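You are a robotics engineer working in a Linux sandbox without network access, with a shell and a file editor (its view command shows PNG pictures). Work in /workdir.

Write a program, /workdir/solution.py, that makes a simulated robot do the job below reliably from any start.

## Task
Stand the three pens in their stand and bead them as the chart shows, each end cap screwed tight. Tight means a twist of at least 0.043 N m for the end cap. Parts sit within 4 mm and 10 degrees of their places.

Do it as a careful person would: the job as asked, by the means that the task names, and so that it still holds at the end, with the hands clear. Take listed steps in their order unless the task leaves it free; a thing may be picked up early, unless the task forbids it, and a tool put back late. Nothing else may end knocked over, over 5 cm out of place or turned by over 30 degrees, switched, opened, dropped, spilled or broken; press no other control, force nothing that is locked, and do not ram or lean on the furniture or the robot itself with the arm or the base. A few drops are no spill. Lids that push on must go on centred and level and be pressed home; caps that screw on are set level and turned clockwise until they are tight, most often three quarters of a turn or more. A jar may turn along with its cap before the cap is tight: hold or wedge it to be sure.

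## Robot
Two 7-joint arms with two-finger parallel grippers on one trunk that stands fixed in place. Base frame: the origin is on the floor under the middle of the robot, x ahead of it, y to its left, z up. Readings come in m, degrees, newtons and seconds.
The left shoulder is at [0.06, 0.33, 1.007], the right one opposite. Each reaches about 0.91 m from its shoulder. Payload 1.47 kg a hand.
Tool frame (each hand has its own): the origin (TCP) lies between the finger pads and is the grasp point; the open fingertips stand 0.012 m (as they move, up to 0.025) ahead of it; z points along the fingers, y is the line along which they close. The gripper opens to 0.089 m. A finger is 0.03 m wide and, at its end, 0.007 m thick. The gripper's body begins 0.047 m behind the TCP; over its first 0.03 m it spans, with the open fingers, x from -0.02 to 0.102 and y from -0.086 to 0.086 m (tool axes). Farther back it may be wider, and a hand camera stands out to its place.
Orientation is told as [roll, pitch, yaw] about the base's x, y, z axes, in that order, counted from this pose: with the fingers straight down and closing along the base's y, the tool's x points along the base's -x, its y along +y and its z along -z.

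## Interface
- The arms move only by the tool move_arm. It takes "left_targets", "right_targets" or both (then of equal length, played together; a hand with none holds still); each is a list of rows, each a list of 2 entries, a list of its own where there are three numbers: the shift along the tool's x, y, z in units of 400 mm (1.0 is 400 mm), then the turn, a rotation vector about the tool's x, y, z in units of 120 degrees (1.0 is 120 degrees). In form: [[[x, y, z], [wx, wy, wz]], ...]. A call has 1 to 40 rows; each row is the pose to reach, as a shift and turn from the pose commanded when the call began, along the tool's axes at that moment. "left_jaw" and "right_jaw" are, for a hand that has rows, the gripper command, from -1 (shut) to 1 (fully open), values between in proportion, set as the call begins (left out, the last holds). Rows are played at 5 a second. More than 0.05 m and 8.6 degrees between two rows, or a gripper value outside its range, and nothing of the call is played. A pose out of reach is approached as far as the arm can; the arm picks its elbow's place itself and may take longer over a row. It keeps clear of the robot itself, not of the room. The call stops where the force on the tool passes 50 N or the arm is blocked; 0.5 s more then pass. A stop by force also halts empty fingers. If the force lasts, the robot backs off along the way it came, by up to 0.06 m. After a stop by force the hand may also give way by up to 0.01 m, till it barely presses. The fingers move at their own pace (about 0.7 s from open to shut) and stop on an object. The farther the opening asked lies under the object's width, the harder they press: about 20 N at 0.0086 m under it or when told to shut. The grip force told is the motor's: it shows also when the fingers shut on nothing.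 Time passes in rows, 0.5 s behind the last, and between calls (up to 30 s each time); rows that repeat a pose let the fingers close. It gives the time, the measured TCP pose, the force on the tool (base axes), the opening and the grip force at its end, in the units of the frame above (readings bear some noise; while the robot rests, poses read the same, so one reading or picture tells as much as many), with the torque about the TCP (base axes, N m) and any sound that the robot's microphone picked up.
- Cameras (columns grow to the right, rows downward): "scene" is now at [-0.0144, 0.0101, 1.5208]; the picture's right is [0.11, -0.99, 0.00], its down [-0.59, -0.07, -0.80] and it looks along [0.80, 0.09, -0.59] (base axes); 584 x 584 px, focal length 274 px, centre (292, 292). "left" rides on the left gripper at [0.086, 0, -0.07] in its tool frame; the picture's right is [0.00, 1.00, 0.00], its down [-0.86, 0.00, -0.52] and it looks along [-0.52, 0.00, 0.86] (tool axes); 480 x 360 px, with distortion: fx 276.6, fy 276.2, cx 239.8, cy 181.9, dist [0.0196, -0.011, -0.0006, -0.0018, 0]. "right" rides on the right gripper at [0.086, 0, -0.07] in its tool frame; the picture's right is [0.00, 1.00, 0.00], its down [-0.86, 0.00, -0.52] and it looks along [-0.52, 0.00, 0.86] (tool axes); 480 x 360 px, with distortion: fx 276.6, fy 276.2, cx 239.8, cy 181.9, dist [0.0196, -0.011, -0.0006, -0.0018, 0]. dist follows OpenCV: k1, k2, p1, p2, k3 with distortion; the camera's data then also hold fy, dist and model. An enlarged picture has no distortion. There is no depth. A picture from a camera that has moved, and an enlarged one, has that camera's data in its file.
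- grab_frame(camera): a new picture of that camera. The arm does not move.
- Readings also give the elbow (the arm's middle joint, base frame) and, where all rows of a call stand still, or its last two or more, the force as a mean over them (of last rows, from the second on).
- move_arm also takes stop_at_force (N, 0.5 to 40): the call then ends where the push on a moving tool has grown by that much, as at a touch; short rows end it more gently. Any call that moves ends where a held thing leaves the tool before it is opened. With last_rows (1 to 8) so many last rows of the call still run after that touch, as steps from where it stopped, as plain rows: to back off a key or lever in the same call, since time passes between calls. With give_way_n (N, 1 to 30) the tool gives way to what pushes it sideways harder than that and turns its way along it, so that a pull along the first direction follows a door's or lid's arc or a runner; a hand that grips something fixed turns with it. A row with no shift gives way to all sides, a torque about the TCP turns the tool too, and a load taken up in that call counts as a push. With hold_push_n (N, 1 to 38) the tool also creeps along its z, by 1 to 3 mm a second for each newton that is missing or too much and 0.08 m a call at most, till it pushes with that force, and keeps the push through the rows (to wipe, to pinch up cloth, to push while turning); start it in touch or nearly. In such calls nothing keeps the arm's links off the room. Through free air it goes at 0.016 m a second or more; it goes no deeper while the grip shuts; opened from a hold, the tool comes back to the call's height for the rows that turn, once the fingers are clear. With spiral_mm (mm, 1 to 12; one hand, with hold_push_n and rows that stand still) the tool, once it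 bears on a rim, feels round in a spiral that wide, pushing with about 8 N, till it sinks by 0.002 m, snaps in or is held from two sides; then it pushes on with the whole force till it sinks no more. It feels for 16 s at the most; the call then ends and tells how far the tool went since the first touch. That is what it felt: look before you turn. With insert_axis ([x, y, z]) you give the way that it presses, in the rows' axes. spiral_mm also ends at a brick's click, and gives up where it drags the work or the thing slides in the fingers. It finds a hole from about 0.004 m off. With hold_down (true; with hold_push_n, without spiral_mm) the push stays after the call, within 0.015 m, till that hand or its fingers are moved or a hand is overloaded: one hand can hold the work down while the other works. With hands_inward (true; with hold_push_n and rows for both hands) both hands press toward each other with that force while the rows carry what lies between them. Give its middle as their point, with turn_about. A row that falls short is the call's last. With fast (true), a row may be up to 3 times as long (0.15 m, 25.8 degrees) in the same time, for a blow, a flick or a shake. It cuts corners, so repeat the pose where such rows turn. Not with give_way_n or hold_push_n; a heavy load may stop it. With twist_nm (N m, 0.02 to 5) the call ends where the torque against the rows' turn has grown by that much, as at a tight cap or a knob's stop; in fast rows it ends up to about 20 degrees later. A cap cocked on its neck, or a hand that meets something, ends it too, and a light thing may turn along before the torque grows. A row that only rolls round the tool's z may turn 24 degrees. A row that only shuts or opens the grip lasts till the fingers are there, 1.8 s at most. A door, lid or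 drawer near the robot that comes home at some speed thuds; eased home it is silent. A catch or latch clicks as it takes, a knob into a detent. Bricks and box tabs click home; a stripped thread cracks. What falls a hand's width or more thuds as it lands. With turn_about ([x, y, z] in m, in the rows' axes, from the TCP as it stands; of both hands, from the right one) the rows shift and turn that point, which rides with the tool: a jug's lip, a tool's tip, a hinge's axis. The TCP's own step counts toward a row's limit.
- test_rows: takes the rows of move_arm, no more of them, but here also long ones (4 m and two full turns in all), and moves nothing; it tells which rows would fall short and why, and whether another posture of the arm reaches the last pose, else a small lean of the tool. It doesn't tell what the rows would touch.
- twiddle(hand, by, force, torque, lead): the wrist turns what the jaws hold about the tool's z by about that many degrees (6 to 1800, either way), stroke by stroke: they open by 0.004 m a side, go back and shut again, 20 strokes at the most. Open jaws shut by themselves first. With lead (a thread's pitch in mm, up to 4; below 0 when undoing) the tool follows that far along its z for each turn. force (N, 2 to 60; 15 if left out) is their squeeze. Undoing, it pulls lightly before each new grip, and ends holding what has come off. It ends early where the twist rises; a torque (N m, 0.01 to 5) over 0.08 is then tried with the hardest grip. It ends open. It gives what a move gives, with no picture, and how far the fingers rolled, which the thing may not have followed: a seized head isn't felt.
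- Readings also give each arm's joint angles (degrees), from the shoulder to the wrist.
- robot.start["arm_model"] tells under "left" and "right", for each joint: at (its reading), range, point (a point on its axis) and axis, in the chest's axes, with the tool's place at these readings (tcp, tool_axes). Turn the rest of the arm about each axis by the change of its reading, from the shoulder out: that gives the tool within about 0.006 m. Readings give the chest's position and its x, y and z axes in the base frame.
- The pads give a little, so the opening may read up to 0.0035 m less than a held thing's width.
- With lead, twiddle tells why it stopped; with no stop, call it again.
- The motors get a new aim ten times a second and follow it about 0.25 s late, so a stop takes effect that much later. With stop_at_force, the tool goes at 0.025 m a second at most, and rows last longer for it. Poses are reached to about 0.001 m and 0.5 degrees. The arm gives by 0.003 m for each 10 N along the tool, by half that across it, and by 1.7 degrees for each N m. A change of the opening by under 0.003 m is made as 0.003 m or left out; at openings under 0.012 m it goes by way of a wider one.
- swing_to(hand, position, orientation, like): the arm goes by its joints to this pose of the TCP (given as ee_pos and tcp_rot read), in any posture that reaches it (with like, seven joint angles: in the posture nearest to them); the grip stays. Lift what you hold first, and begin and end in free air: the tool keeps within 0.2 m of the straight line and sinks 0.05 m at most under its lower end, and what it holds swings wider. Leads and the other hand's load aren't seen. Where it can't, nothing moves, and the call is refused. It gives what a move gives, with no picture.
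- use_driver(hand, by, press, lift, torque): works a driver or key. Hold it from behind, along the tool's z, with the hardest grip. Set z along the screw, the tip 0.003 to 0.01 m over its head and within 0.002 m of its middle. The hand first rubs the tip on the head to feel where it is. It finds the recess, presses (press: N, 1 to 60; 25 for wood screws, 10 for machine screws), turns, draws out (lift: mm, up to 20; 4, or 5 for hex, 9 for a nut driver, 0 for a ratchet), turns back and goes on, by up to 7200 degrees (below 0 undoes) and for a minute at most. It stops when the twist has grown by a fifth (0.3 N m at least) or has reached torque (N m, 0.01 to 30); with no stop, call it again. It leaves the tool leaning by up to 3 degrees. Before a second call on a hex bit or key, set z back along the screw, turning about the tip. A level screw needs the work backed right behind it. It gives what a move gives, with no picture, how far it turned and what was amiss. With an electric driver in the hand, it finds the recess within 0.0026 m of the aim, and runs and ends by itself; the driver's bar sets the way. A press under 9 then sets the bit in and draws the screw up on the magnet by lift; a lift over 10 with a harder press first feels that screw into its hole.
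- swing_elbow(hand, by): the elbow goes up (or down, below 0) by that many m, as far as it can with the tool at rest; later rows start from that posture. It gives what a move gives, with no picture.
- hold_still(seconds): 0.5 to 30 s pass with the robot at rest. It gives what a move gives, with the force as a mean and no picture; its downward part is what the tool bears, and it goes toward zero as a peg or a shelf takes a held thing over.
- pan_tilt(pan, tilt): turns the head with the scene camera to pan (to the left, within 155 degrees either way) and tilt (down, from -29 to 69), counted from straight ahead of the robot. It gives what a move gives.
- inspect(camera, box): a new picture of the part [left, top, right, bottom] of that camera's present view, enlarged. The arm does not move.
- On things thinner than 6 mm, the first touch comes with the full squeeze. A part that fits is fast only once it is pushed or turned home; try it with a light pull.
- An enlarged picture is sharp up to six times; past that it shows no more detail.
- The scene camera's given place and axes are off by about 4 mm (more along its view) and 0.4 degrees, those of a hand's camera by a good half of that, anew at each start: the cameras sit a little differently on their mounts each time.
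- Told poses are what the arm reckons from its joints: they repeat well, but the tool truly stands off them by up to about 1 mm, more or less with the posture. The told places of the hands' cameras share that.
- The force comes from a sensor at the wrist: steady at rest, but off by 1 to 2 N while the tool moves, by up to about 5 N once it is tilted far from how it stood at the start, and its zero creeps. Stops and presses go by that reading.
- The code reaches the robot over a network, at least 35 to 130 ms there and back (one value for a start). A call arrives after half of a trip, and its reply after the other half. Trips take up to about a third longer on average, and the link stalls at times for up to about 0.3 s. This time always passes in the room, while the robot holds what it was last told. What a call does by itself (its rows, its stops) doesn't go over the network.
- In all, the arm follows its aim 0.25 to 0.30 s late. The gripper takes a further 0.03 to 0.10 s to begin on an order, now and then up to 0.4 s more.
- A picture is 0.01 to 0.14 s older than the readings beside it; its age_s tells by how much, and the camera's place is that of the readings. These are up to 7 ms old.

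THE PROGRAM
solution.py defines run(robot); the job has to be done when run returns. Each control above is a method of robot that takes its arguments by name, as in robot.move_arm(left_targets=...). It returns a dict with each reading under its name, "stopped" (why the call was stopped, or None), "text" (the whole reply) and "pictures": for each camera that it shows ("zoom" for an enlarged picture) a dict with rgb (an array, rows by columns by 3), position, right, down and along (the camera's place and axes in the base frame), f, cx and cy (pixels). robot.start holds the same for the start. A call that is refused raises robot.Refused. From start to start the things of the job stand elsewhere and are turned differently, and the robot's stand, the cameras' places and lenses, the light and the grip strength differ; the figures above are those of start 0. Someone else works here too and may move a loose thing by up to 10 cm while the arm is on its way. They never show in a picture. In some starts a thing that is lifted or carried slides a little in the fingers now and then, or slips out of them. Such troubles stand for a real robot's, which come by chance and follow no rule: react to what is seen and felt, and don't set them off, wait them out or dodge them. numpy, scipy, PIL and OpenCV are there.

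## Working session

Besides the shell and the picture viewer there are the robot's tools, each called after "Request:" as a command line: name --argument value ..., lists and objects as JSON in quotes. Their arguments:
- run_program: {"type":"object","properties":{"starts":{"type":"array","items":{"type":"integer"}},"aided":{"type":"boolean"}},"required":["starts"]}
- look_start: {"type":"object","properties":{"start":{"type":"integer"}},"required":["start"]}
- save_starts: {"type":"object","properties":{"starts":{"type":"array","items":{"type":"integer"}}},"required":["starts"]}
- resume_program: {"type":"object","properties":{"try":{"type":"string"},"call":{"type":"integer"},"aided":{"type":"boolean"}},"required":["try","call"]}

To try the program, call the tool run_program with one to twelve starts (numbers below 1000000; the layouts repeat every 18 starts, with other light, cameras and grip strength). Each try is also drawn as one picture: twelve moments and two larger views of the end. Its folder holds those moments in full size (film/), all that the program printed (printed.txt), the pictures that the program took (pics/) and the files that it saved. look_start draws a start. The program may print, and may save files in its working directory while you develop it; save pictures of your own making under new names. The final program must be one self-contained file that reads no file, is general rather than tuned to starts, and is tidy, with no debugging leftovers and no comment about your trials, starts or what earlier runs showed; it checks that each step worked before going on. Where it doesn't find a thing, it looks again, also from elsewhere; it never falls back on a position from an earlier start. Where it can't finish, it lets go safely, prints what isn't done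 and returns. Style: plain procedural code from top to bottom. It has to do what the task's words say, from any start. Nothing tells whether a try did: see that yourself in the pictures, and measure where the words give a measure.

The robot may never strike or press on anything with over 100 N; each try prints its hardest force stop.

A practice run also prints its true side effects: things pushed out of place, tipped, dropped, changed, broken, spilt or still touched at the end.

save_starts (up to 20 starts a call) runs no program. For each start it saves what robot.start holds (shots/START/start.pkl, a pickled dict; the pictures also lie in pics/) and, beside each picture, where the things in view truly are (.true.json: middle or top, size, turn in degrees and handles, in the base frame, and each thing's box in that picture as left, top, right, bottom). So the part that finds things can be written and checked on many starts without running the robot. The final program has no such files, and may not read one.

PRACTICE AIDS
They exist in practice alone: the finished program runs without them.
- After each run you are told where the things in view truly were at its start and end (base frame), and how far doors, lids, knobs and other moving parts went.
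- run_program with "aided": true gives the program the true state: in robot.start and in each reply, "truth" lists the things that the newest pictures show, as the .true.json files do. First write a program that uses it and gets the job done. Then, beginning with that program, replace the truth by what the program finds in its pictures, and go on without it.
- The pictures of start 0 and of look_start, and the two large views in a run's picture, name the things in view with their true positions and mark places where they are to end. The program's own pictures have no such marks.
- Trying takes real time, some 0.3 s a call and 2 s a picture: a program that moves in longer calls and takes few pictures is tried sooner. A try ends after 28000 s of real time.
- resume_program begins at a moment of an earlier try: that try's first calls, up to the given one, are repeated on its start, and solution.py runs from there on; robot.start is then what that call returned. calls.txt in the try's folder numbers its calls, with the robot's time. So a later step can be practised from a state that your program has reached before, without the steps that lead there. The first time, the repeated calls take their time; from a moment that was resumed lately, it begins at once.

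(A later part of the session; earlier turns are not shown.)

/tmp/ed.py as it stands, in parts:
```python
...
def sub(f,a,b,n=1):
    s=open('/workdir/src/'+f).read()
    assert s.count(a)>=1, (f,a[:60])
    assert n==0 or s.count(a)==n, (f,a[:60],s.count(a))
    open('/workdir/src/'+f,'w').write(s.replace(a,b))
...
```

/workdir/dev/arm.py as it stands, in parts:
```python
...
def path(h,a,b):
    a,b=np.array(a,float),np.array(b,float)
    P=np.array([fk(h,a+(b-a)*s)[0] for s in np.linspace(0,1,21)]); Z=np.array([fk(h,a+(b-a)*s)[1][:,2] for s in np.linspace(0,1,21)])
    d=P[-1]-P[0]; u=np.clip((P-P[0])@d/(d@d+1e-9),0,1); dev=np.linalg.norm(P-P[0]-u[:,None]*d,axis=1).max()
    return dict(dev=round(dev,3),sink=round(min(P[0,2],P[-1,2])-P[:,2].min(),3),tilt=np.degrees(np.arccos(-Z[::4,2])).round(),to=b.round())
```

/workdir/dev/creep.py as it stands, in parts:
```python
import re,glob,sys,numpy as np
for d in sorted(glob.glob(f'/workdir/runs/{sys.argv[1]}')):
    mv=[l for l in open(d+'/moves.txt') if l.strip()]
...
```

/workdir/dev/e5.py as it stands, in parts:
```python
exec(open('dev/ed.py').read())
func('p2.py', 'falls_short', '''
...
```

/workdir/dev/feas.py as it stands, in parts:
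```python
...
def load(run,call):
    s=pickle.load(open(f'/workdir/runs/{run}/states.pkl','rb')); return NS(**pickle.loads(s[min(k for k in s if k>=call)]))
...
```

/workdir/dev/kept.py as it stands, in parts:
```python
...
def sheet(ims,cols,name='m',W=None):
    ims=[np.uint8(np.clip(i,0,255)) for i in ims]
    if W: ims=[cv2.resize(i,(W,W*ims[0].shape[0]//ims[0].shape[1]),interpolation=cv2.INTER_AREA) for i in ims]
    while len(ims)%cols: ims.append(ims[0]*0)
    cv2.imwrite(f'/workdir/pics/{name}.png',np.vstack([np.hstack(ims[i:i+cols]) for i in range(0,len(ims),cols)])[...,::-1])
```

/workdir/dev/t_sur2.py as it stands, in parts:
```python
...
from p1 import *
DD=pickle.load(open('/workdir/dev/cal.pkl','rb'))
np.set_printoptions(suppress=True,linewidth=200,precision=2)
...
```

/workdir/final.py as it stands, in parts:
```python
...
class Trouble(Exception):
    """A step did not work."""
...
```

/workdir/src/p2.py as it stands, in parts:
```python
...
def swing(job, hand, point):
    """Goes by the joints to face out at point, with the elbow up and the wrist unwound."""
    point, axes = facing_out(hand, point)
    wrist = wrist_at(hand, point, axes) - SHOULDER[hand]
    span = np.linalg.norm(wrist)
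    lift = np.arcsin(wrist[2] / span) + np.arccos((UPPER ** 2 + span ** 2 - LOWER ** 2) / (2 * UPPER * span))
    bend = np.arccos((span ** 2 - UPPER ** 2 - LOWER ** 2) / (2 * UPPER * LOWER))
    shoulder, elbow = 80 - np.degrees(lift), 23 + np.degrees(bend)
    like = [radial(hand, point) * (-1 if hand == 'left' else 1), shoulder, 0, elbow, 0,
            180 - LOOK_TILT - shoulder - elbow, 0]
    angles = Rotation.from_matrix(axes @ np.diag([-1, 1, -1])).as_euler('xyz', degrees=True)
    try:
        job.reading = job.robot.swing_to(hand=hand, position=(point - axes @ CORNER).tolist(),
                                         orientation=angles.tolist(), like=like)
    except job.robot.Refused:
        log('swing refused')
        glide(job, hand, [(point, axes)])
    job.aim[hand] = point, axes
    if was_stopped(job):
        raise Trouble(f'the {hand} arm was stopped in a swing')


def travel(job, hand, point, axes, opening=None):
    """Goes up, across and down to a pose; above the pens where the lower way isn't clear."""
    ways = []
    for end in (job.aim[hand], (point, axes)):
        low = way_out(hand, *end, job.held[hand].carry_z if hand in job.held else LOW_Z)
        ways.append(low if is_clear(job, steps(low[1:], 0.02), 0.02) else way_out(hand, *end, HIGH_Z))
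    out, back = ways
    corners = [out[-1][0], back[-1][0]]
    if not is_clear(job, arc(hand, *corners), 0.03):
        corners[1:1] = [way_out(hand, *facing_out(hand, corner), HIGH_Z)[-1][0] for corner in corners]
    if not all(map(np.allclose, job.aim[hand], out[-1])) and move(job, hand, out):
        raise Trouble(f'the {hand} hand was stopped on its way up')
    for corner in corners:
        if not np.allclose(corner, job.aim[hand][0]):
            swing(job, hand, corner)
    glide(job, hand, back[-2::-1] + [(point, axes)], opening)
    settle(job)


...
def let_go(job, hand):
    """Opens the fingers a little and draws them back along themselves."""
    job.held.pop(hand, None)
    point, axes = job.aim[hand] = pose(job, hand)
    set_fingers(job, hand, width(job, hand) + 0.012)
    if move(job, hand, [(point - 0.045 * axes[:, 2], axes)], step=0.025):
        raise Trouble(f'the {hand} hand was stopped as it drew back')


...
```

View /workdir/runs/051_start191/film.png

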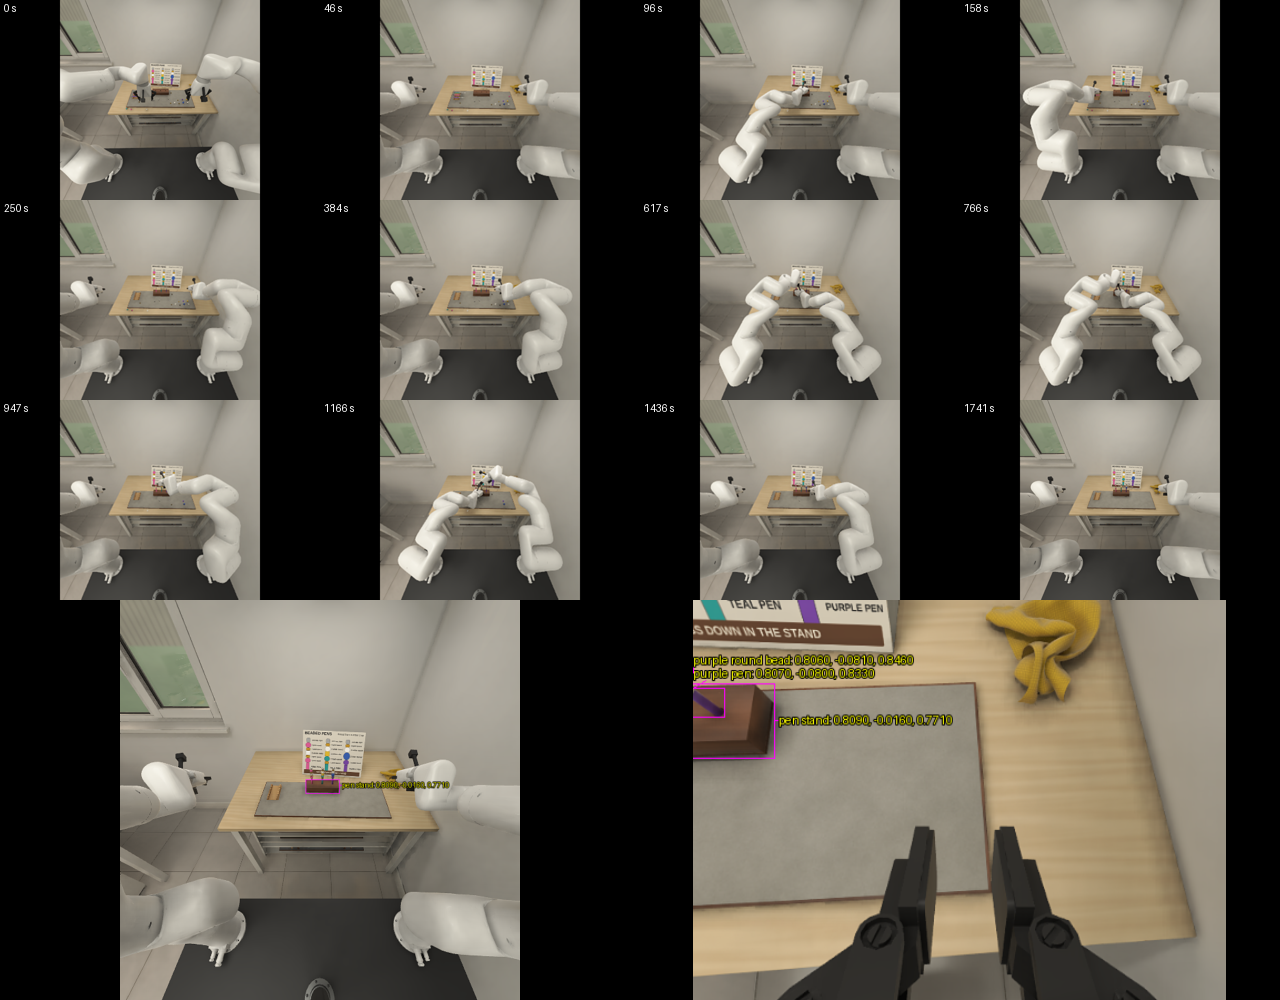

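```bash
cd /workdir && sed -n 124,140p runs/051_start191/calls.txt | tr '\n' ';'; echo; sed -n 124,144p runs/051_start195/calls.txt | tr '\n' ';'; echo; ls runs/051_start191/pics | grep png | sed -n 20,60p | tr '\n' ' '; ls runs/051_start191/pics | wc -l; cat runs/051_start191/printed.txt; cat dev/kept.py | head -40
```

```text
124 200.9 s move_arm;125 202.0 s hold_still;126 203.5 s move_arm;127 205.4 s swing_to;128 207.2 s move_arm;129 208.3 s hold_still;130 208.4 s inspect;131 208.5 s inspect;132 210.1 s move_arm;133 212.7 s move_arm;134 213.8 s move_arm;135 215.2 s move_arm;136 216.7 s move_arm;137 217.7 s move_arm;138 218.9 s move_arm;139 220.3 s move_arm;140 221.9 s swing_to;
124 205.5 s move_arm;125 206.6 s hold_still;126 208.1 s move_arm;127 210.0 s swing_to;128 211.9 s move_arm;129 213.0 s hold_still;130 213.1 s inspect;131 213.2 s inspect;132 214.9 s move_arm;133 217.6 s move_arm;134 218.7 s move_arm;135 220.1 s move_arm;136 222.0 s move_arm;137 223.1 s move_arm;138 224.3 s move_arm;139 225.8 s move_arm;140 227.5 s swing_to;141 229.1 s move_arm;142 230.2 s hold_still;143 230.3 s inspect;144 231.2 s inspect;
038_zoom.png 039_zoom.png 040_zoom.png 041_zoom.png 043_zoom.png 044_zoom.png 045_zoom.png 046_zoom.png 047_zoom.png 049_zoom.png 050_zoom.png 051_zoom.png 053_zoom.png 054_zoom.png 055_zoom.png 056_zoom.png 057_zoom.png 062_zoom.png 078_zoom.png 094_zoom.png 1009_zoom.png 1012_zoom.png 1015_zoom.png 1016_zoom.png 1024_zoom.png 1029_zoom.png 1041_zoom.png 1052_zoom.png 1056_zoom.png 1057_zoom.png 1063_zoom.png 1066_zoom.png 1067_zoom.png 109_zoom.png 1175_zoom.png 125_zoom.png 139_zoom.png 157_zoom.png 158_zoom.png 172_zoom.png 173_zoom.png 352
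At 217 s: the right hand was stopped on its way up
At 354 s: the fingers missed the gold spacer
The three pens stand beaded, with their end caps tight.
import pickle,cv2,numpy as np,sys,glob
sys.path.insert(0,'/workdir')
def kept(pat,*tags):
    out=[]
    for d in sorted(glob.glob(f'/workdir/runs/{pat}/kept.pkl')):
        for e in pickle.load(open(d,'rb')):
            if e['tag'] in tags: e['run']=d.split('/')[-2]; e['cam']['rgb']=cv2.imdecode(e['cam']['rgb'],1); out.append(e)
    return out
def sheet(ims,cols,name='m',W=None):
    ims=[np.uint8(np.clip(i,0,255)) for i in ims]
    if W: ims=[cv2.resize(i,(W,W*ims[0].shape[0]//ims[0].shape[1]),interpolation=cv2.INTER_AREA) for i in ims]
    while len(ims)%cols: ims.append(ims[0]*0)
    cv2.imwrite(f'/workdir/pics/{name}.png',np.vstack([np.hstack(ims[i:i+cols]) for i in range(0,len(ims),cols)])[...,::-1])
```

```bash
cd /workdir && python3 - <<'E'
import sys; sys.path.insert(0,'dev')
from kept import *
import glob,os
def pics(d):
    fs=sorted(glob.glob(f'runs/{d}/pics/*_zoom.png'),key=lambda f:int(os.path.basename(f).split('_')[0]))
    calls=[l.split() for l in open(f'runs/{d}/calls.txt')]
    ins=[c for c in calls if c[-1]=='inspect']
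    print(len(fs),len(ins))
    return {int(c[0]):f for c,f in zip(ins,fs)}
ims=[]
for d,ns in (('051_start191',(131,150,155)),('051_start195',(131,151,156))):
    p=pics(d)
    for n in ns:
        k=max(k for k in p if k<=n); print(d,k,p[k])
        ims.append(cv2.resize(cv2.imread(p[k])[...,::-1],(420,315)))
sheet(ims,3)
E
```

```text
172 172
051_start191 131 runs/051_start191/pics/158_zoom.png
051_start191 150 runs/051_start191/pics/179_zoom.png
051_start191 155 runs/051_start191/pics/185_zoom.png
176 176
051_start195 131 runs/051_start195/pics/160_zoom.png
051_start195 150 runs/051_start195/pics/181_zoom.png
051_start195 155 runs/051_start195/pics/187_zoom.png
```

View /workdir/pics/m.png

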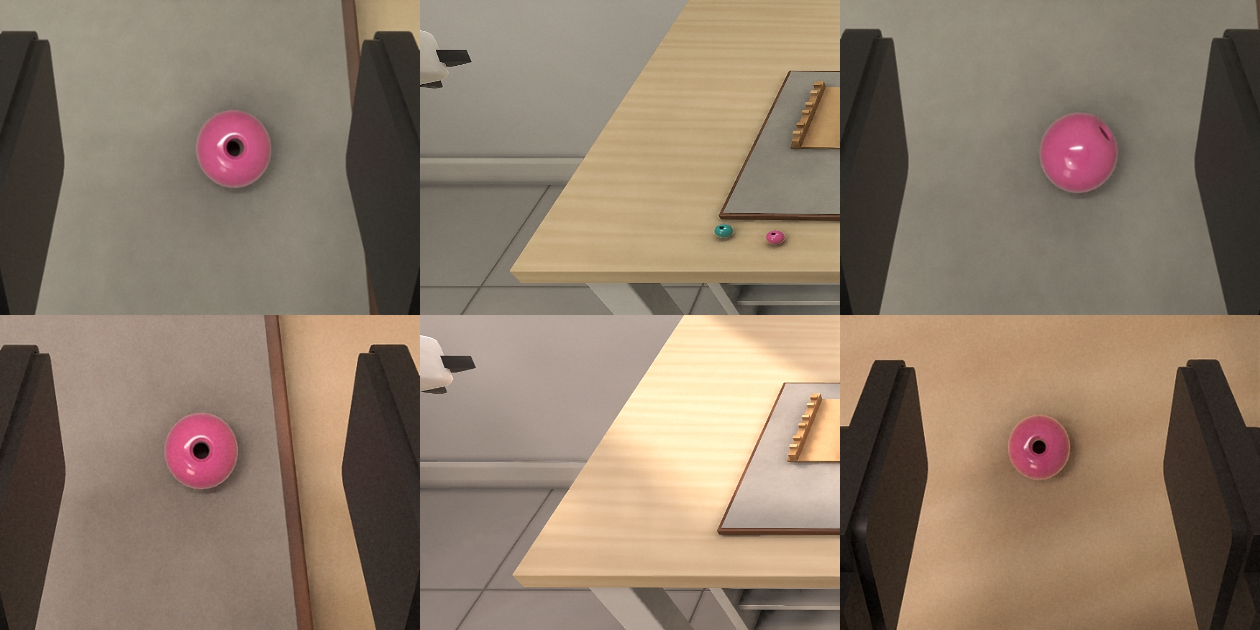

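```bash
cd /workdir && cat > dev/ends.py <<'E'
import sys; sys.path.insert(0,'/workdir/dev')
from kept import *
import glob,os,json
def pics(d):
    fs=sorted(glob.glob(f'{d}/pics/*_zoom.png'),key=lambda f:int(os.path.basename(f).split('_')[0]))
    calls=[l.split() for l in open(f'{d}/calls.txt')]
    ins=[int(c[0]) for c in calls if c[-1]=='inspect']
    return ins,fs,len(calls)
rows=[]
for d in sorted(glob.glob(f'/workdir/runs/{sys.argv[1]}')):
    ins,fs,n=pics(d)
    caps=[f for k,(i,f) in enumerate(zip(ins,fs)) if k and i-ins[k-1]>70][-3:]
    cam=json.load(open(fs[-1].replace('.png','.json')))
    ims=[cv2.resize(cv2.imread(f)[...,::-1],(168,126),interpolation=cv2.INTER_AREA) for f in caps]
    while len(ims)<3: ims.append(np.zeros((126,168,3),np.uint8))
    last=cv2.imread(sorted(glob.glob(d+'/film/*.png'))[-1])[...,::-1]
    h=last.shape[0]/584
    crop=last[int(228*h):int(300*h),int(258*h):int(342*h)]
    e=cv2.resize(crop,(147,126),interpolation=cv2.INTER_CUBIC)
    row=np.ascontiguousarray(np.hstack(ims+[e])); cv2.putText(row,d[-3:],(2,14),0,0.5,(255,255,0),1)
    rows.append(row)
sheet(rows,2)
E
python3 dev/ends.py '051_*'
```

```text
(no output)
```

View /workdir/pics/m.png

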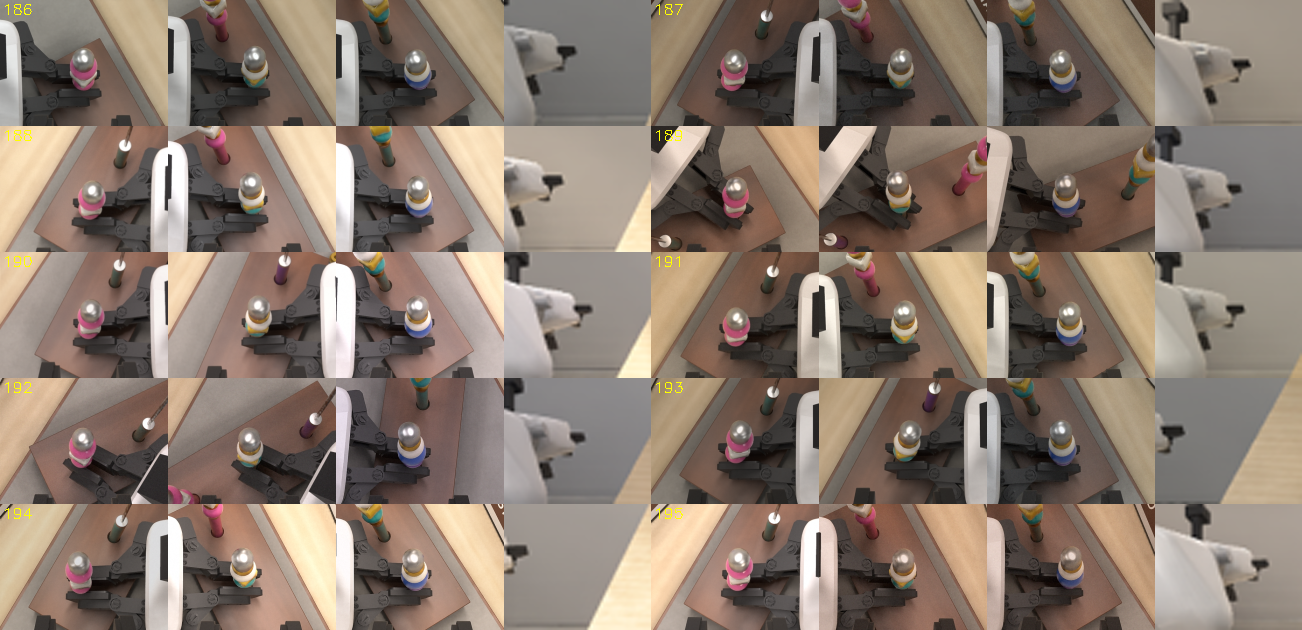

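```bash
cd /workdir && awk '$2>335 && $2<385' runs/051_start191/calls.txt | tr '\n' ';'; python3 - <<'E'
import sys; sys.path.insert(0,'dev')
from kept import *
import glob,os
print(cv2.imread('runs/051_start191/film/11_1741s.png').shape)
d='runs/051_start191'
fs=sorted(glob.glob(f'{d}/pics/*_zoom.png'),key=lambda f:int(os.path.basename(f).split('_')[0]))
calls=[l.split() for l in open(f'{d}/calls.txt')]
ins=[c for c in calls if c[-1]=='inspect']
sel=[(c,f) for c,f in zip(ins,fs) if 335<float(c[1])<385]
print([c[:2] for c,f in sel])
keepers=[sel[0],sel[-1]]+[s for s in sel[1:-1]][-6:-2]
ims=[cv2.putText(np.ascontiguousarray(cv2.resize(cv2.imread(f)[...,::-1],(320,240))),c[1],(2,14),0,0.5,(255,255,0),1) for c,f in keepers]
sheet(ims,3)
E
```

```text
214 335.5 s move_arm;215 336.6 s hold_still;216 336.7 s inspect;217 338.3 s move_arm;218 340.0 s swing_to;219 341.6 s swing_to;220 343.6 s swing_to;221 346.4 s move_arm;222 347.4 s hold_still;223 347.5 s inspect;224 350.0 s move_arm;225 352.6 s move_arm;226 353.6 s move_arm;227 354.6 s move_arm;228 355.6 s move_arm;229 357.5 s move_arm;230 358.9 s swing_to;231 360.6 s move_arm;232 361.6 s hold_still;233 361.7 s inspect;234 362.6 s inspect;235 363.4 s inspect;236 363.9 s inspect;237 364.9 s inspect;238 365.9 s inspect;239 366.9 s inspect;240 367.8 s inspect;241 371.3 s swing_to;242 374.1 s move_arm;243 375.2 s hold_still;244 375.3 s inspect;245 377.5 s move_arm;246 380.1 s move_arm;247 381.1 s move_arm;248 382.5 s move_arm;249 384.3 s move_arm;(400, 640, 3)
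[['216', '336.7'], ['223', '347.5'], ['233', '361.7'], ['234', '362.6'], ['235', '363.4'], ['236', '363.9'], ['237', '364.9'], ['238', '365.9'], ['239', '366.9'], ['240', '367.8'], ['244', '375.3']]
```

View /workdir/pics/m.png

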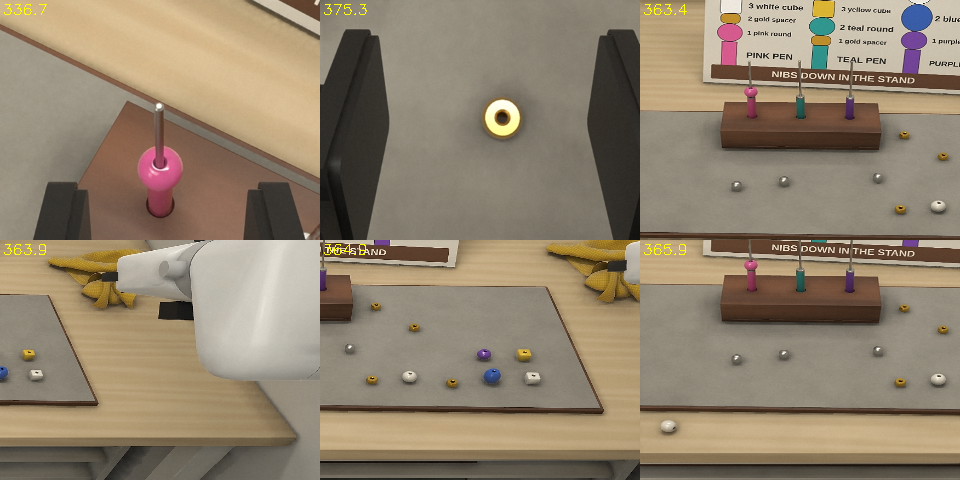

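```bash
cd /workdir && python3 - <<'E'
exec(open('dev/ed.py').read())
sub('p2.py',"""raise Trouble(f'the {hand} arm was stopped in a swing')""","""raise Trouble(f"the {hand} arm was stopped in a swing: {job.reading['stopped']}")""")
sub('p2.py',"""raise Trouble(f'the {hand} hand was stopped on its way up')""","""raise Trouble(f"the {hand} hand was stopped on its way up: {job.reading['stopped']}")""")
sub('p2.py',"""raise Trouble(f'the {hand} hand was stopped as it drew back')""","""raise Trouble(f"the {hand} hand was stopped as it drew back: {job.reading['stopped']}")""")
E
python3 dev/final.py && cp final.py solution.py && python3 -c "import solution" && cp -r src src_052 && diff runs/051_start191/solution.py solution.py; python3 - <<'E'
import cv2
im=cv2.imread('/workdir/runs/051_start191/film/11_1741s.png'); cv2.imwrite('/workdir/pics/m.png',im)
E
```

```text
unused top: {'run'}
unused attrs: set()
1422 lines
389c389
<         raise Trouble(f'the {hand} arm was stopped in a swing')
---
>         raise Trouble(f"the {hand} arm was stopped in a swing: {job.reading['stopped']}")
403c403
<         raise Trouble(f'the {hand} hand was stopped on its way up')
---
>         raise Trouble(f"the {hand} hand was stopped on its way up: {job.reading['stopped']}")
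422c422
<         raise Trouble(f'the {hand} hand was stopped as it drew back')
---
>         raise Trouble(f"the {hand} hand was stopped as it drew back: {job.reading['stopped']}")
```

Request:
run_program --starts '[196,197,198,199,200,201,202,203,204,207]'

```text
start 196: the program ran to its end; ended at 1601 s after 1007 calls; force stops 0; side effects: none; picture: runs/052_start196/film.png
truly, at the start (base frame, m): pen stand middle [0.798, 0.032, 0.771], turned -90.0 degrees; pink pen middle [0.753, 0.312, 0.771], turned 0.0 degrees; pink round bead middle [0.735, -0.257, 0.758], turned -90.0 degrees; gold spacer bead middle [0.642, 0.136, 0.754], turned 39.0 degrees; white cube bead middle [0.621, -0.283, 0.757], turned -90.0 degrees; gold spacer bead middle [0.641, -0.095, 0.754], turned -176.0 degrees; pink round bead middle [0.574, 0.192, 0.758], turned -147.0 degrees; teal pen middle [0.797, 0.312, 0.771], turned 0.0 degrees; gold spacer bead middle [0.673, -0.133, 0.754], turned 26.0 degrees; teal round bead middle [0.541, 0.294, 0.748], turned 71.0 degrees; yellow cube bead middle [0.673, -0.283, 0.757], turned -90.0 degrees; white round bead middle [0.621, -0.133, 0.758], turned -90.0 degrees; gold spacer bead middle [0.756, -0.165, 0.754], turned -78.0 degrees; purple pen middle [0.709, 0.312, 0.771], turned 0.0 degrees; purple round bead middle [0.673, -0.233, 0.758], turned -90.0 degrees; blue barrel bead middle [0.621, -0.233, 0.762], turned -90.0 degrees
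truly, at the end (base frame, m): pen stand middle [0.799, 0.035, 0.771], turned -89.0 degrees; pink pen middle [0.797, 0.099, 0.833], turned -10.0 degrees; pink round bead middle [0.796, 0.098, 0.846], turned -52.0 degrees; gold spacer bead middle [0.797, 0.034, 0.842], turned 61.0 degrees; white cube bead middle [0.796, 0.097, 0.871], turned -46.0 degrees; pink round bead middle [0.794, 0.097, 0.895], turned -132.0 degrees; teal pen middle [0.797, 0.034, 0.833], turned -21.0 degrees; gold spacer bead middle [0.799, -0.027, 0.899], turned 33.0 degrees; teal round bead middle [0.796, 0.034, 0.855], turned 58.0 degrees; yellow cube bead middle [0.795, 0.033, 0.871], turned -54.0 degrees; white round bead middle [0.799, -0.027, 0.886], turned -94.0 degrees; purple pen middle [0.799, -0.029, 0.833], turned -32.0 degrees; purple round bead middle [0.8, -0.028, 0.846], turned -43.0 degrees; blue barrel bead middle [0.799, -0.027, 0.866], turned -89.0 degrees; white round bead middle [0.794, 0.033, 0.887], turned 81.0 degrees; gold spacer bead middle [0.795, 0.097, 0.883], turned 120.0 degrees
The three pens stand beaded, with their end caps tight.

start 197: the program ran to its end; ended at 1543 s after 997 calls; force stops 0; side effects: none; picture: runs/052_start197/film.png
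truly, at the start (base frame, m): pen stand middle [0.798, 0.032, 0.771], turned -90.0 degrees; pink pen middle [0.753, 0.312, 0.771], turned 0.0 degrees; pink round bead middle [0.764, -0.323, 0.758], turned 104.0 degrees; gold spacer bead middle [0.528, 0.322, 0.744], turned 158.0 degrees; white cube bead middle [0.621, -0.283, 0.757], turned -90.0 degrees; gold spacer bead middle [0.67, -0.108, 0.754], turned 33.0 degrees; pink round bead middle [0.533, 0.365, 0.748], turned 5.0 degrees; teal pen middle [0.797, 0.312, 0.771], turned 0.0 degrees; gold spacer bead middle [0.62, -0.085, 0.754], turned 147.0 degrees; teal round bead middle [0.645, 0.206, 0.758], turned 94.0 degrees; yellow cube bead middle [0.673, -0.283, 0.757], turned -90.0 degrees; white round bead middle [0.715, -0.095, 0.758], turned -136.0 degrees; gold spacer bead middle [0.765, -0.16, 0.754], turned -52.0 degrees; purple pen middle [0.709, 0.312, 0.771], turned 0.0 degrees; purple round bead middle [0.673, -0.233, 0.758], turned -90.0 degrees; blue barrel bead middle [0.621, -0.233, 0.762], turned -90.0 degrees
truly, at the end (base frame, m): pen stand middle [0.797, 0.031, 0.771], turned -90.0 degrees; pink pen middle [0.796, 0.094, 0.833], turned -3.0 degrees; pink round bead middle [0.796, 0.094, 0.846], turned 158.0 degrees; gold spacer bead middle [0.796, -0.033, 0.899], turned 85.0 degrees; gold spacer bead middle [0.793, 0.032, 0.899], turned 48.0 degrees; pink round bead middle [0.795, 0.092, 0.895], turned 9.0 degrees; teal pen middle [0.796, 0.032, 0.833], turned -20.0 degrees; gold spacer bead middle [0.795, 0.032, 0.842], turned 179.0 degrees; teal round bead middle [0.795, 0.032, 0.855], turned 102.0 degrees; yellow cube bead middle [0.795, 0.032, 0.871], turned -50.0 degrees; white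 round bead middle [0.796, -0.033, 0.887], turned -164.0 degrees; purple pen middle [0.797, -0.033, 0.833], turned -53.0 degrees; purple round bead middle [0.797, -0.033, 0.846], turned -98.0 degrees; blue barrel bead middle [0.796, -0.033, 0.866], turned -108.0 degrees; white round bead middle [0.794, 0.032, 0.887], turned -124.0 degrees; gold spacer bead middle [0.795, 0.092, 0.883], turned -5.0 degrees
The three pens stand beaded, with their end caps tight.

start 198: the program ran to its end; ended at 1602 s after 1049 calls; force stops 0; side effects: none; picture: runs/052_start198/film.png
truly, at the start (base frame, m): pen stand middle [0.798, 0.082, 0.771], turned -90.0 degrees; pink pen middle [0.753, 0.362, 0.771], turned 0.0 degrees; pink round bead middle [0.753, -0.263, 0.758], turned 171.0 degrees; gold spacer bead middle [0.58, 0.356, 0.754], turned -146.0 degrees; white cube bead middle [0.621, -0.233, 0.757], turned -90.0 degrees; gold spacer bead middle [0.623, -0.092, 0.754], turned 70.0 degrees; pink round bead middle [0.58, 0.432, 0.758], turned 97.0 degrees; teal pen middle [0.797, 0.362, 0.771], turned 0.0 degrees; gold spacer bead middle [0.672, -0.081, 0.754], turned -6.0 degrees; teal round bead middle [0.662, 0.261, 0.758], turned 120.0 degrees; yellow cube bead middle [0.673, -0.233, 0.757], turned -90.0 degrees; white round bead middle [0.64, -0.059, 0.758], turned -6.0 degrees; gold spacer bead middle [0.673, -0.133, 0.754], turned -90.0 degrees; purple pen middle [0.709, 0.362, 0.771], turned 0.0 degrees; purple round bead middle [0.673, -0.183, 0.758], turned -90.0 degrees; blue barrel bead middle [0.621, -0.183, 0.762], turned -90.0 degrees
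truly, at the end (base frame, m): pen stand middle [0.801, 0.081, 0.771], turned -90.0 degrees; pink pen middle [0.799, 0.145, 0.833], turned -18.0 degrees; pink round bead middle [0.799, 0.144, 0.846], turned -175.0 degrees; gold spacer bead middle [0.799, 0.086, 0.899], turned -149.0 degrees; white cube bead middle [0.797, 0.144, 0.871], turned -67.0 degrees; gold spacer bead middle [0.8, 0.084, 0.842], turned 89.0 degrees; pink round bead middle [0.796, 0.144, 0.895], turned 69.0 degrees; teal pen middle [0.8, 0.083, 0.833], turned -14.0 degrees; gold spacer bead middle [0.803, 0.017, 0.899], turned 28.0 degrees; teal round bead middle [0.799, 0.084, 0.855], turned 126.0 degrees; yellow cube bead middle [0.8, 0.085, 0.871], turned -47.0 degrees; white round bead middle [0.803, 0.017, 0.887], turned 6.0 degrees; purple pen middle [0.802, 0.017, 0.833], turned -15.0 degrees; purple round bead middle [0.802, 0.016, 0.846], turned -57.0 degrees; blue barrel bead middle [0.802, 0.016, 0.866], turned -68.0 degrees; white round bead middle [0.799, 0.085, 0.887], turned 87.0 degrees
The three pens stand beaded, with their end caps tight.

start 199: the program ran to its end; ended at 1554 s after 1017 calls; force stops 0; side effects: none; picture: runs/052_start199/film.png
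truly, at the start (base frame, m): pen stand middle [0.775, -0.083, 0.771], turned 94.0 degrees; pink pen middle [0.753, 0.212, 0.771], turned 0.0 degrees; pink round bead middle [0.749, -0.33, 0.758], turned 130.0 degrees; gold spacer bead middle [0.657, 0.04, 0.754], turned 34.0 degrees; white cube bead middle [0.621, -0.383, 0.757], turned -90.0 degrees; gold spacer bead middle [0.687, -0.269, 0.754], turned -151.0 degrees; pink round bead middle [0.579, 0.046, 0.758], turned 100.0 degrees; teal pen middle [0.797, 0.212, 0.771], turned 0.0 degrees; gold spacer bead middle [0.638, -0.202, 0.754], turned -90.0 degrees; teal round bead middle [0.636, 0.153, 0.758], turned 30.0 degrees; yellow cube bead middle [0.673, -0.383, 0.757], turned -90.0 degrees; white round bead middle [0.672, -0.173, 0.758], turned 93.0 degrees; gold spacer bead middle [0.706, -0.216, 0.754], turned 10.0 degrees; purple pen middle [0.709, 0.212, 0.771], turned 0.0 degrees; purple round bead middle [0.673, -0.333, 0.758], turned -90.0 degrees; blue barrel bead middle [0.621, -0.333, 0.762], turned -90.0 degrees
truly, at the end (base frame, m): pen stand middle [0.778, -0.078, 0.771], turned 94.0 degrees; pink pen middle [0.776, -0.014, 0.833], turned -24.0 degrees; gold spacer bead middle [0.778, -0.015, 0.883], turned 48.0 degrees; gold spacer bead middle [0.777, -0.015, 0.859], turned -128.0 degrees; pink round bead middle [0.778, -0.015, 0.895], turned 111.0 degrees; teal pen middle [0.78, -0.079, 0.833], turned -52.0 degrees; gold spacer bead middle [0.781, -0.079, 0.842], turned -111.0 degrees; teal round bead middle [0.781, -0.078, 0.855], turned 13.0 degrees; yellow cube bead middle [0.782, -0.079, 0.871], turned -81.0 degrees; white round bead middle [0.784, -0.145, 0.887], turned 87.0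 degrees; gold spacer bead middle [0.783, -0.079, 0.899], turned 10.0 degrees; purple pen middle [0.783, -0.144, 0.833], turned -55.0 degrees; purple round bead middle [0.784, -0.144, 0.846], turned -73.0 degrees; blue barrel bead middle [0.784, -0.145, 0.866], turned -84.0 degrees; white round bead middle [0.782, -0.079, 0.887], turned -21.0 degrees; gold spacer bead middle [0.784, -0.145, 0.899], turned 142.0 degrees
The three pens stand beaded, with their end caps tight.

start 200: the program ran to its end; ended at 1524 s after 997 calls; force stops 0; side effects: none; picture: runs/052_start200/film.png
truly, at the start (base frame, m): pen stand middle [0.798, -0.018, 0.771], turned -90.0 degrees; pink pen middle [0.753, 0.262, 0.771], turned 0.0 degrees; pink round bead middle [0.758, -0.328, 0.758], turned -79.0 degrees; gold spacer bead middle [0.579, 0.369, 0.754], turned 133.0 degrees; white cube bead middle [0.621, -0.333, 0.757], turned -90.0 degrees; gold spacer bead middle [0.798, -0.186, 0.754], turned -138.0 degrees; pink round bead middle [0.549, 0.148, 0.748], turned 101.0 degrees; teal pen middle [0.797, 0.262, 0.771], turned 0.0 degrees; gold spacer bead middle [0.703, -0.167, 0.754], turned -157.0 degrees; teal round bead middle [0.591, 0.319, 0.758], turned -80.0 degrees; yellow cube bead middle [0.673, -0.333, 0.757], turned -90.0 degrees; white round bead middle [0.656, -0.174, 0.758], turned 129.0 degrees; gold spacer bead middle [0.663, -0.128, 0.754], turned -48.0 degrees; purple pen middle [0.709, 0.262, 0.771], turned 0.0 degrees; purple round bead middle [0.673, -0.283, 0.758], turned -90.0 degrees; blue barrel bead middle [0.621, -0.283, 0.762], turned -90.0 degrees
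truly, at the end (base frame, m): pen stand middle [0.797, -0.014, 0.771], turned -90.0 degrees; pink pen middle [0.795, 0.049, 0.833], turned -14.0 degrees; pink round bead middle [0.795, 0.049, 0.846], turned -41.0 degrees; gold spacer bead middle [0.794, -0.078, 0.899], turned 112.0 degrees; pink round bead middle [0.794, 0.047, 0.895], turned 101.0 degrees; teal pen middle [0.798, -0.016, 0.833], turned -50.0 degrees; gold spacer bead middle [0.798, -0.017, 0.842], turned 172.0 degrees; teal round bead middle [0.798, -0.018, 0.855], turned -108.0 degrees; yellow cube bead middle [0.798, -0.018, 0.871], turned -84.0 degrees; white round bead middle [0.794, -0.078, 0.887], turned 137.0 degrees; gold spacer bead middle [0.799, -0.019, 0.899], turned -8.0 degrees; purple pen middle [0.795, -0.079, 0.833], turned -32.0 degrees; purple round bead middle [0.795, -0.079, 0.846], turned -75.0 degrees; blue barrel bead middle [0.794, -0.078, 0.866], turned -76.0 degrees; white round bead middle [0.798, -0.019, 0.887], turned 133.0 degrees; gold spacer bead middle [0.794, 0.048, 0.883], turned 37.0 degrees
The three pens stand beaded, with their end caps tight.

start 201: the program ran to its end; ended at 1961 s after 1402 calls; force stops 0; side effects: none; picture: runs/052_start201/film.png
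truly, at the start (base frame, m): pen stand middle [0.799, 0.028, 0.771], turned -90.0 degrees; pink pen middle [0.753, 0.308, 0.771], turned 0.0 degrees; pink round bead middle [0.739, -0.313, 0.758], turned 94.0 degrees; gold spacer bead middle [0.543, 0.383, 0.744], turned -163.0 degrees; white cube bead middle [0.622, -0.287, 0.757], turned -90.0 degrees; gold spacer bead middle [0.64, -0.082, 0.754], turned -35.0 degrees; pink round bead middle [0.544, 0.269, 0.748], turned -19.0 degrees; teal pen middle [0.797, 0.308, 0.771], turned 0.0 degrees; gold spacer bead middle [0.709, -0.113, 0.754], turned -141.0 degrees; teal round bead middle [0.578, 0.321, 0.758], turned 74.0 degrees; yellow cube bead middle [0.674, -0.287, 0.757], turned -90.0 degrees; white round bead middle [0.802, -0.178, 0.758], turned 154.0 degrees; gold spacer bead middle [0.637, -0.113, 0.754], turned 176.0 degrees; purple pen middle [0.709, 0.308, 0.771], turned 0.0 degrees; purple round bead middle [0.674, -0.237, 0.758], turned -90.0 degrees; blue barrel bead middle [0.622, -0.237, 0.762], turned -90.0 degrees
truly, at the end (base frame, m): pen stand middle [0.802, 0.028, 0.771], turned -90.0 degrees; pink pen middle [0.8, 0.094, 0.833], turned 0.0 degrees; pink round bead middle [0.799, 0.095, 0.846], turned 137.0 degrees; gold spacer bead middle [0.705, 0.296, 0.756], turned 167.0 degrees; white cube bead middle [0.798, 0.096, 0.871], turned -40.0 degrees; gold spacer bead middle [0.801, 0.029, 0.842], turned 53.0 degrees; pink round bead middle [0.796, 0.096, 0.895], turned -34.0 degrees; teal pen middle [0.8, 0.029, 0.833], turned -33.0 degrees; teal round bead middle [0.799, 0.029, 0.855], turned 59.0 degrees; yellow cube bead middle [0.799, 0.029, 0.871], turned -51.0 degrees; gold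 spacer bead middle [0.799, 0.03, 0.899], turned -173.0 degrees; purple pen middle [0.8, -0.036, 0.833], turned -23.0 degrees; purple round bead middle [0.8, -0.036, 0.846], turned -69.0 degrees; blue barrel bead middle [0.799, -0.036, 0.866], turned -80.0 degrees; white round bead middle [0.799, 0.03, 0.887], turned -85.0 degrees; end cap middle [0.796, 0.096, 0.912], turned -115.0 degrees
At 1278 s: the left arm was stopped in a swing: stopped (left hand): the held thing left the tool; the commanded pose is now the measured one
At 1376 s: no gold spacer is to be found
At 1465 s: no gold spacer is to be found
At 1558 s: no gold spacer is to be found
At 1652 s: no gold spacer is to be found
At 1750 s: no gold spacer is to be found
At 1851 s: no gold spacer is to be found
At 1950 s: no gold spacer is to be found
Not done for the purple pen: thread a gold spacer, screw its end cap tight

start 202: the program ran to its end; ended at 1668 s after 1106 calls; force stops 0; side effects: none; picture: runs/052_start202/film.png
truly, at the start (base frame, m): pen stand middle [0.807, 0.021, 0.771], turned -90.0 degrees; pink pen middle [0.761, 0.302, 0.771], turned 0.0 degrees; pink round bead middle [0.726, -0.237, 0.758], turned -168.0 degrees; gold spacer bead middle [0.566, 0.401, 0.747], turned -89.0 degrees; white cube bead middle [0.631, -0.294, 0.757], turned -90.0 degrees; gold spacer bead middle [0.631, -0.084, 0.754], turned -60.0 degrees; pink round bead middle [0.546, 0.16, 0.748], turned -62.0 degrees; teal pen middle [0.805, 0.302, 0.771], turned 0.0 degrees; gold spacer bead middle [0.711, -0.122, 0.754], turned -40.0 degrees; teal round bead middle [0.622, 0.402, 0.758], turned 70.0 degrees; yellow cube bead middle [0.683, -0.294, 0.757], turned -90.0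 degrees; white round bead middle [0.816, -0.164, 0.758], turned 22.0 degrees; gold spacer bead middle [0.633, -0.132, 0.754], turned 127.0 degrees; purple pen middle [0.717, 0.301, 0.771], turned 0.0 degrees; purple round bead middle [0.683, -0.244, 0.758], turned -90.0 degrees; blue barrel bead middle [0.631, -0.244, 0.762], turned -90.0 degrees
truly, at the end (base frame, m): pen stand middle [0.808, 0.024, 0.771], turned -90.0 degrees; pink pen middle [0.806, 0.089, 0.833], turned -4.0 degrees; pink round bead middle [0.805, 0.089, 0.846], turned -140.0 degrees; gold spacer bead middle [0.807, -0.039, 0.899], turned -82.0 degrees; white cube bead middle [0.804, 0.089, 0.871], turned -45.0 degrees; gold spacer bead middle [0.805, 0.025, 0.842], turned -34.0 degrees; pink round bead middle [0.803, 0.09, 0.895], turned -63.0 degrees; teal pen middle [0.806, 0.024, 0.833], turned -16.0 degrees; teal round bead middle [0.805, 0.025, 0.855], turned 45.0 degrees; yellow cube bead middle [0.805, 0.025, 0.871], turned -60.0 degrees; white round bead middle [0.807, -0.04, 0.887], turned -8.0 degrees; purple pen middle [0.808, -0.04, 0.833], turned -50.0 degrees; purple round bead middle [0.807, -0.04, 0.846], turned -99.0 degrees; blue barrel bead middle [0.807, -0.04, 0.866], turned -108.0 degrees; white round bead middle [0.804, 0.025, 0.887], turned 171.0 degrees; end cap middle [0.803, 0.089, 0.912], turned -21.0 degrees
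The three pens stand beaded, with their end caps tight.

start 203: the program ran to its end; ended at 1539 s after 1011 calls; force stops 0; side effects: none; picture: runs/052_start203/film.png
truly, at the start (base frame, m): pen stand middle [0.798, 0.032, 0.771], turned -90.0 degrees; pink pen middle [0.753, 0.312, 0.771], turned 0.0 degrees; pink round bead middle [0.742, -0.303, 0.758], turned 138.0 degrees; gold spacer bead middle [0.646, 0.321, 0.754], turned -29.0 degrees; white cube bead middle [0.621, -0.283, 0.757], turned -90.0 degrees; gold spacer bead middle [0.793, -0.17, 0.754], turned -122.0 degrees; pink round bead middle [0.652, 0.145, 0.758], turned -132.0 degrees; teal pen middle [0.797, 0.312, 0.771], turned 0.0 degrees; gold spacer bead middle [0.628, -0.138, 0.754], turned 132.0 degrees; teal round bead middle [0.629, 0.402, 0.758], turned 165.0 degrees; yellow cube bead middle [0.673, -0.283, 0.757], turned -90.0 degrees; white round bead middle [0.623, -0.096, 0.758], turned 19.0 degrees; gold spacer bead middle [0.754, -0.146, 0.754], turned 46.0 degrees; purple pen middle [0.709, 0.312, 0.771], turned 0.0 degrees; purple round bead middle [0.673, -0.233, 0.758], turned -90.0 degrees; blue barrel bead middle [0.621, -0.233, 0.762], turned -90.0 degrees
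truly, at the end (base frame, m): pen stand middle [0.798, 0.032, 0.771], turned -90.0 degrees; pink pen middle [0.797, 0.096, 0.833], turned -12.0 degrees; gold spacer bead middle [0.795, 0.094, 0.883], turned -43.0 degrees; pink round bead middle [0.796, 0.095, 0.846], turned -119.0 degrees; teal pen middle [0.796, 0.031, 0.833], turned -26.0 degrees; gold spacer bead middle [0.797, -0.034, 0.899], turned 142.0 degrees; teal round bead middle [0.795, 0.03, 0.855], turned 142.0 degrees; yellow cube bead middle [0.795, 0.03, 0.871], turned -59.0 degrees; white round bead middle [0.794, 0.029, 0.887], turned 50.0 degrees; gold spacer bead middle [0.796, 0.03, 0.842], turned 68.0 degrees; purple pen middle [0.798, -0.034, 0.833], turned -28.0 degrees; purple round bead middle [0.798, -0.034, 0.846], turned -46.0 degrees; blue barrel bead middle [0.798, -0.034, 0.866], turned -82.0 degrees; white round bead middle [0.797, -0.034, 0.887], turned -25.0 degrees; gold spacer bead middle [0.793, 0.029, 0.899], turned -22.0 degrees; end cap middle [0.794, 0.094, 0.912], turned -38.0 degrees
The three pens stand beaded, with their end caps tight.

start 204: the program ran to its end; ended at 1721 s after 1158 calls; force stops 0; side effects: none; picture: runs/052_start204/film.png
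truly, at the start (base frame, m): pen stand middle [0.798, -0.068, 0.771], turned -90.0 degrees; pink pen middle [0.753, 0.212, 0.771], turned 0.0 degrees; pink round bead middle [0.732, -0.412, 0.758], turned 65.0 degrees; gold spacer bead middle [0.612, 0.141, 0.754], turned -163.0 degrees; white cube bead middle [0.621, -0.383, 0.757], turned -90.0 degrees; gold spacer bead middle [0.699, -0.19, 0.754], turned 112.0 degrees; pink round bead middle [0.657, 0.181, 0.758], turned 13.0 degrees; teal pen middle [0.797, 0.212, 0.771], turned 0.0 degrees; gold spacer bead middle [0.615, -0.196, 0.754], turned -76.0 degrees; teal round bead middle [0.537, 0.139, 0.748], turned 18.0 degrees; yellow cube bead middle [0.673, -0.383, 0.757], turned -90.0 degrees; white round bead middle [0.654, -0.184, 0.758], turned 146.0 degrees; gold spacer bead middle [0.743, -0.197, 0.754], turned 178.0 degrees; purple pen middle [0.709, 0.212, 0.771], turned 0.0 degrees; purple round bead middle [0.673, -0.333, 0.758], turned -90.0 degrees; blue barrel bead middle [0.621, -0.333, 0.762], turned -90.0 degrees
truly, at the end (base frame, m): pen stand middle [0.803, -0.061, 0.771], turned -90.0 degrees; pink pen middle [0.803, 0.002, 0.833], turned -14.0 degrees; gold spacer bead middle [0.803, 0.001, 0.859], turned -159.0 degrees; gold spacer bead middle [0.804, -0.059, 0.842], turned 119.0 degrees; pink round bead middle [0.802, -0.001, 0.895], turned 6.0 degrees; teal pen middle [0.804, -0.059, 0.833], turned -59.0 degrees; gold spacer bead middle [0.805, -0.057, 0.899], turned -81.0 degrees; teal round bead middle [0.804, -0.058, 0.855], turned -22.0 degrees; yellow cube bead middle [0.804, -0.058, 0.871], turned -86.0 degrees; white round bead middle [0.805, -0.057, 0.887], turned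 146.0 degrees; gold spacer bead middle [0.8, -0.124, 0.899], turned -167.0 degrees; purple pen middle [0.801, -0.125, 0.833], turned -38.0 degrees; purple round bead middle [0.801, -0.125, 0.846], turned -74.0 degrees; blue barrel bead middle [0.8, -0.125, 0.866], turned -56.0 degrees; white round bead middle [0.8, -0.124, 0.886], turned 121.0 degrees; gold spacer bead middle [0.802, 0.0, 0.883], turned -75.0 degrees
At 371 s: the left arm was stopped in a swing: stopped (left hand): the held thing left the tool; the commanded pose is now the measured one
At 400 s: the left hand was stopped on its way up: stopped in row 4 (left hand): the held thing left the tool; the commanded pose is now the measured one
At 1277 s: the left hand was stopped on its way up: stopped in row 5 (left hand): the held thing left the tool; the commanded pose is now the measured one
At 1456 s: the fingers missed the end cap
The three pens stand beaded, with their end caps tight.

start 207: the program ran to its end; ended at 1272 s after 881 calls; force stops 0; side effects: none; picture: runs/052_start207/film.png
truly, at the start (base frame, m): pen stand middle [0.803, -0.124, 0.771], turned 173.0 degrees; pink pen middle [0.753, 0.212, 0.771], turned 0.0 degrees; pink round bead middle [0.772, -0.34, 0.758], turned -91.0 degrees; gold spacer bead middle [0.568, 0.181, 0.754], turned -127.0 degrees; white cube bead middle [0.621, -0.383, 0.757], turned -90.0 degrees; gold spacer bead middle [0.623, -0.183, 0.754], turned -130.0 degrees; pink round bead middle [0.576, 0.363, 0.748], turned 72.0 degrees; teal pen middle [0.797, 0.212, 0.771], turned 0.0 degrees; gold spacer bead middle [0.75, -0.224, 0.754], turned -40.0 degrees; teal round bead middle [0.664, 0.142, 0.758], turned -153.0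 degrees; yellow cube bead middle [0.673, -0.383, 0.757], turned -90.0 degrees; white round bead middle [0.621, -0.273, 0.758], turned -59.0 degrees; gold spacer bead middle [0.75, -0.276, 0.754], turned 35.0 degrees; purple pen middle [0.709, 0.212, 0.771], turned 0.0 degrees; purple round bead middle [0.673, -0.333, 0.758], turned -90.0 degrees; blue barrel bead middle [0.621, -0.333, 0.762], turned -90.0 degrees
truly, at the end (base frame, m): pen stand middle [0.711, -0.101, 0.771], turned 174.0 degrees; pink pen middle [0.777, -0.109, 0.833], turned -73.0 degrees; pink round bead middle [0.778, -0.11, 0.895], turned -45.0 degrees; gold spacer bead middle [0.568, 0.181, 0.754], turned -127.0 degrees; gold spacer bead middle [0.71, -0.101, 0.842], turned -91.0 degrees; pink round bead middle [0.777, -0.109, 0.846], turned -53.0 degrees; teal pen middle [0.71, -0.101, 0.833], turned -64.0 degrees; gold spacer bead middle [0.778, -0.109, 0.883], turned 4.0 degrees; teal round bead middle [0.711, -0.101, 0.855], turned 158.0 degrees; white round bead middle [0.71, -0.1, 0.887], turned -16.0 degrees; gold spacer bead middle [0.778, -0.109, 0.859], turned 88.0 degrees; purple pen middle [0.646, -0.094, 0.833], turned -36.0 degrees; purple round bead middle [0.673, -0.333, 0.758], turned -90.0 degrees; blue barrel bead middle [0.621, -0.333, 0.762], turned -90.0 degrees; white round bead middle [0.549, 0.311, 0.748], turned -159.0 degrees; gold spacer bead middle [0.832, -0.228, 0.757], turned 44.0 degrees
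At 499 s: the right hand was stopped on its way up: stopped in row 5 (right hand): the held thing left the tool; the commanded pose is now the measured one
At 1040 s: there is no room to take the gold spacer
At 1072 s: there is no room to take the gold spacer
At 1104 s: there is no room to take the gold spacer
At 1136 s: there is no room to take the gold spacer
At 1168 s: there is no room to take the gold spacer
At 1199 s: there is no room to take the gold spacer
At 1231 s: there is no room to take the gold spacer
At 1263 s: there is no room to take the gold spacer
Not done for the teal pen: thread a gold spacer, screw its end cap tight
Not done for the purple pen: thread a purple round, thread a blue barrel, thread a white round, thread a gold spacer, screw its end cap tight
Not done: put the stand back in its place
```

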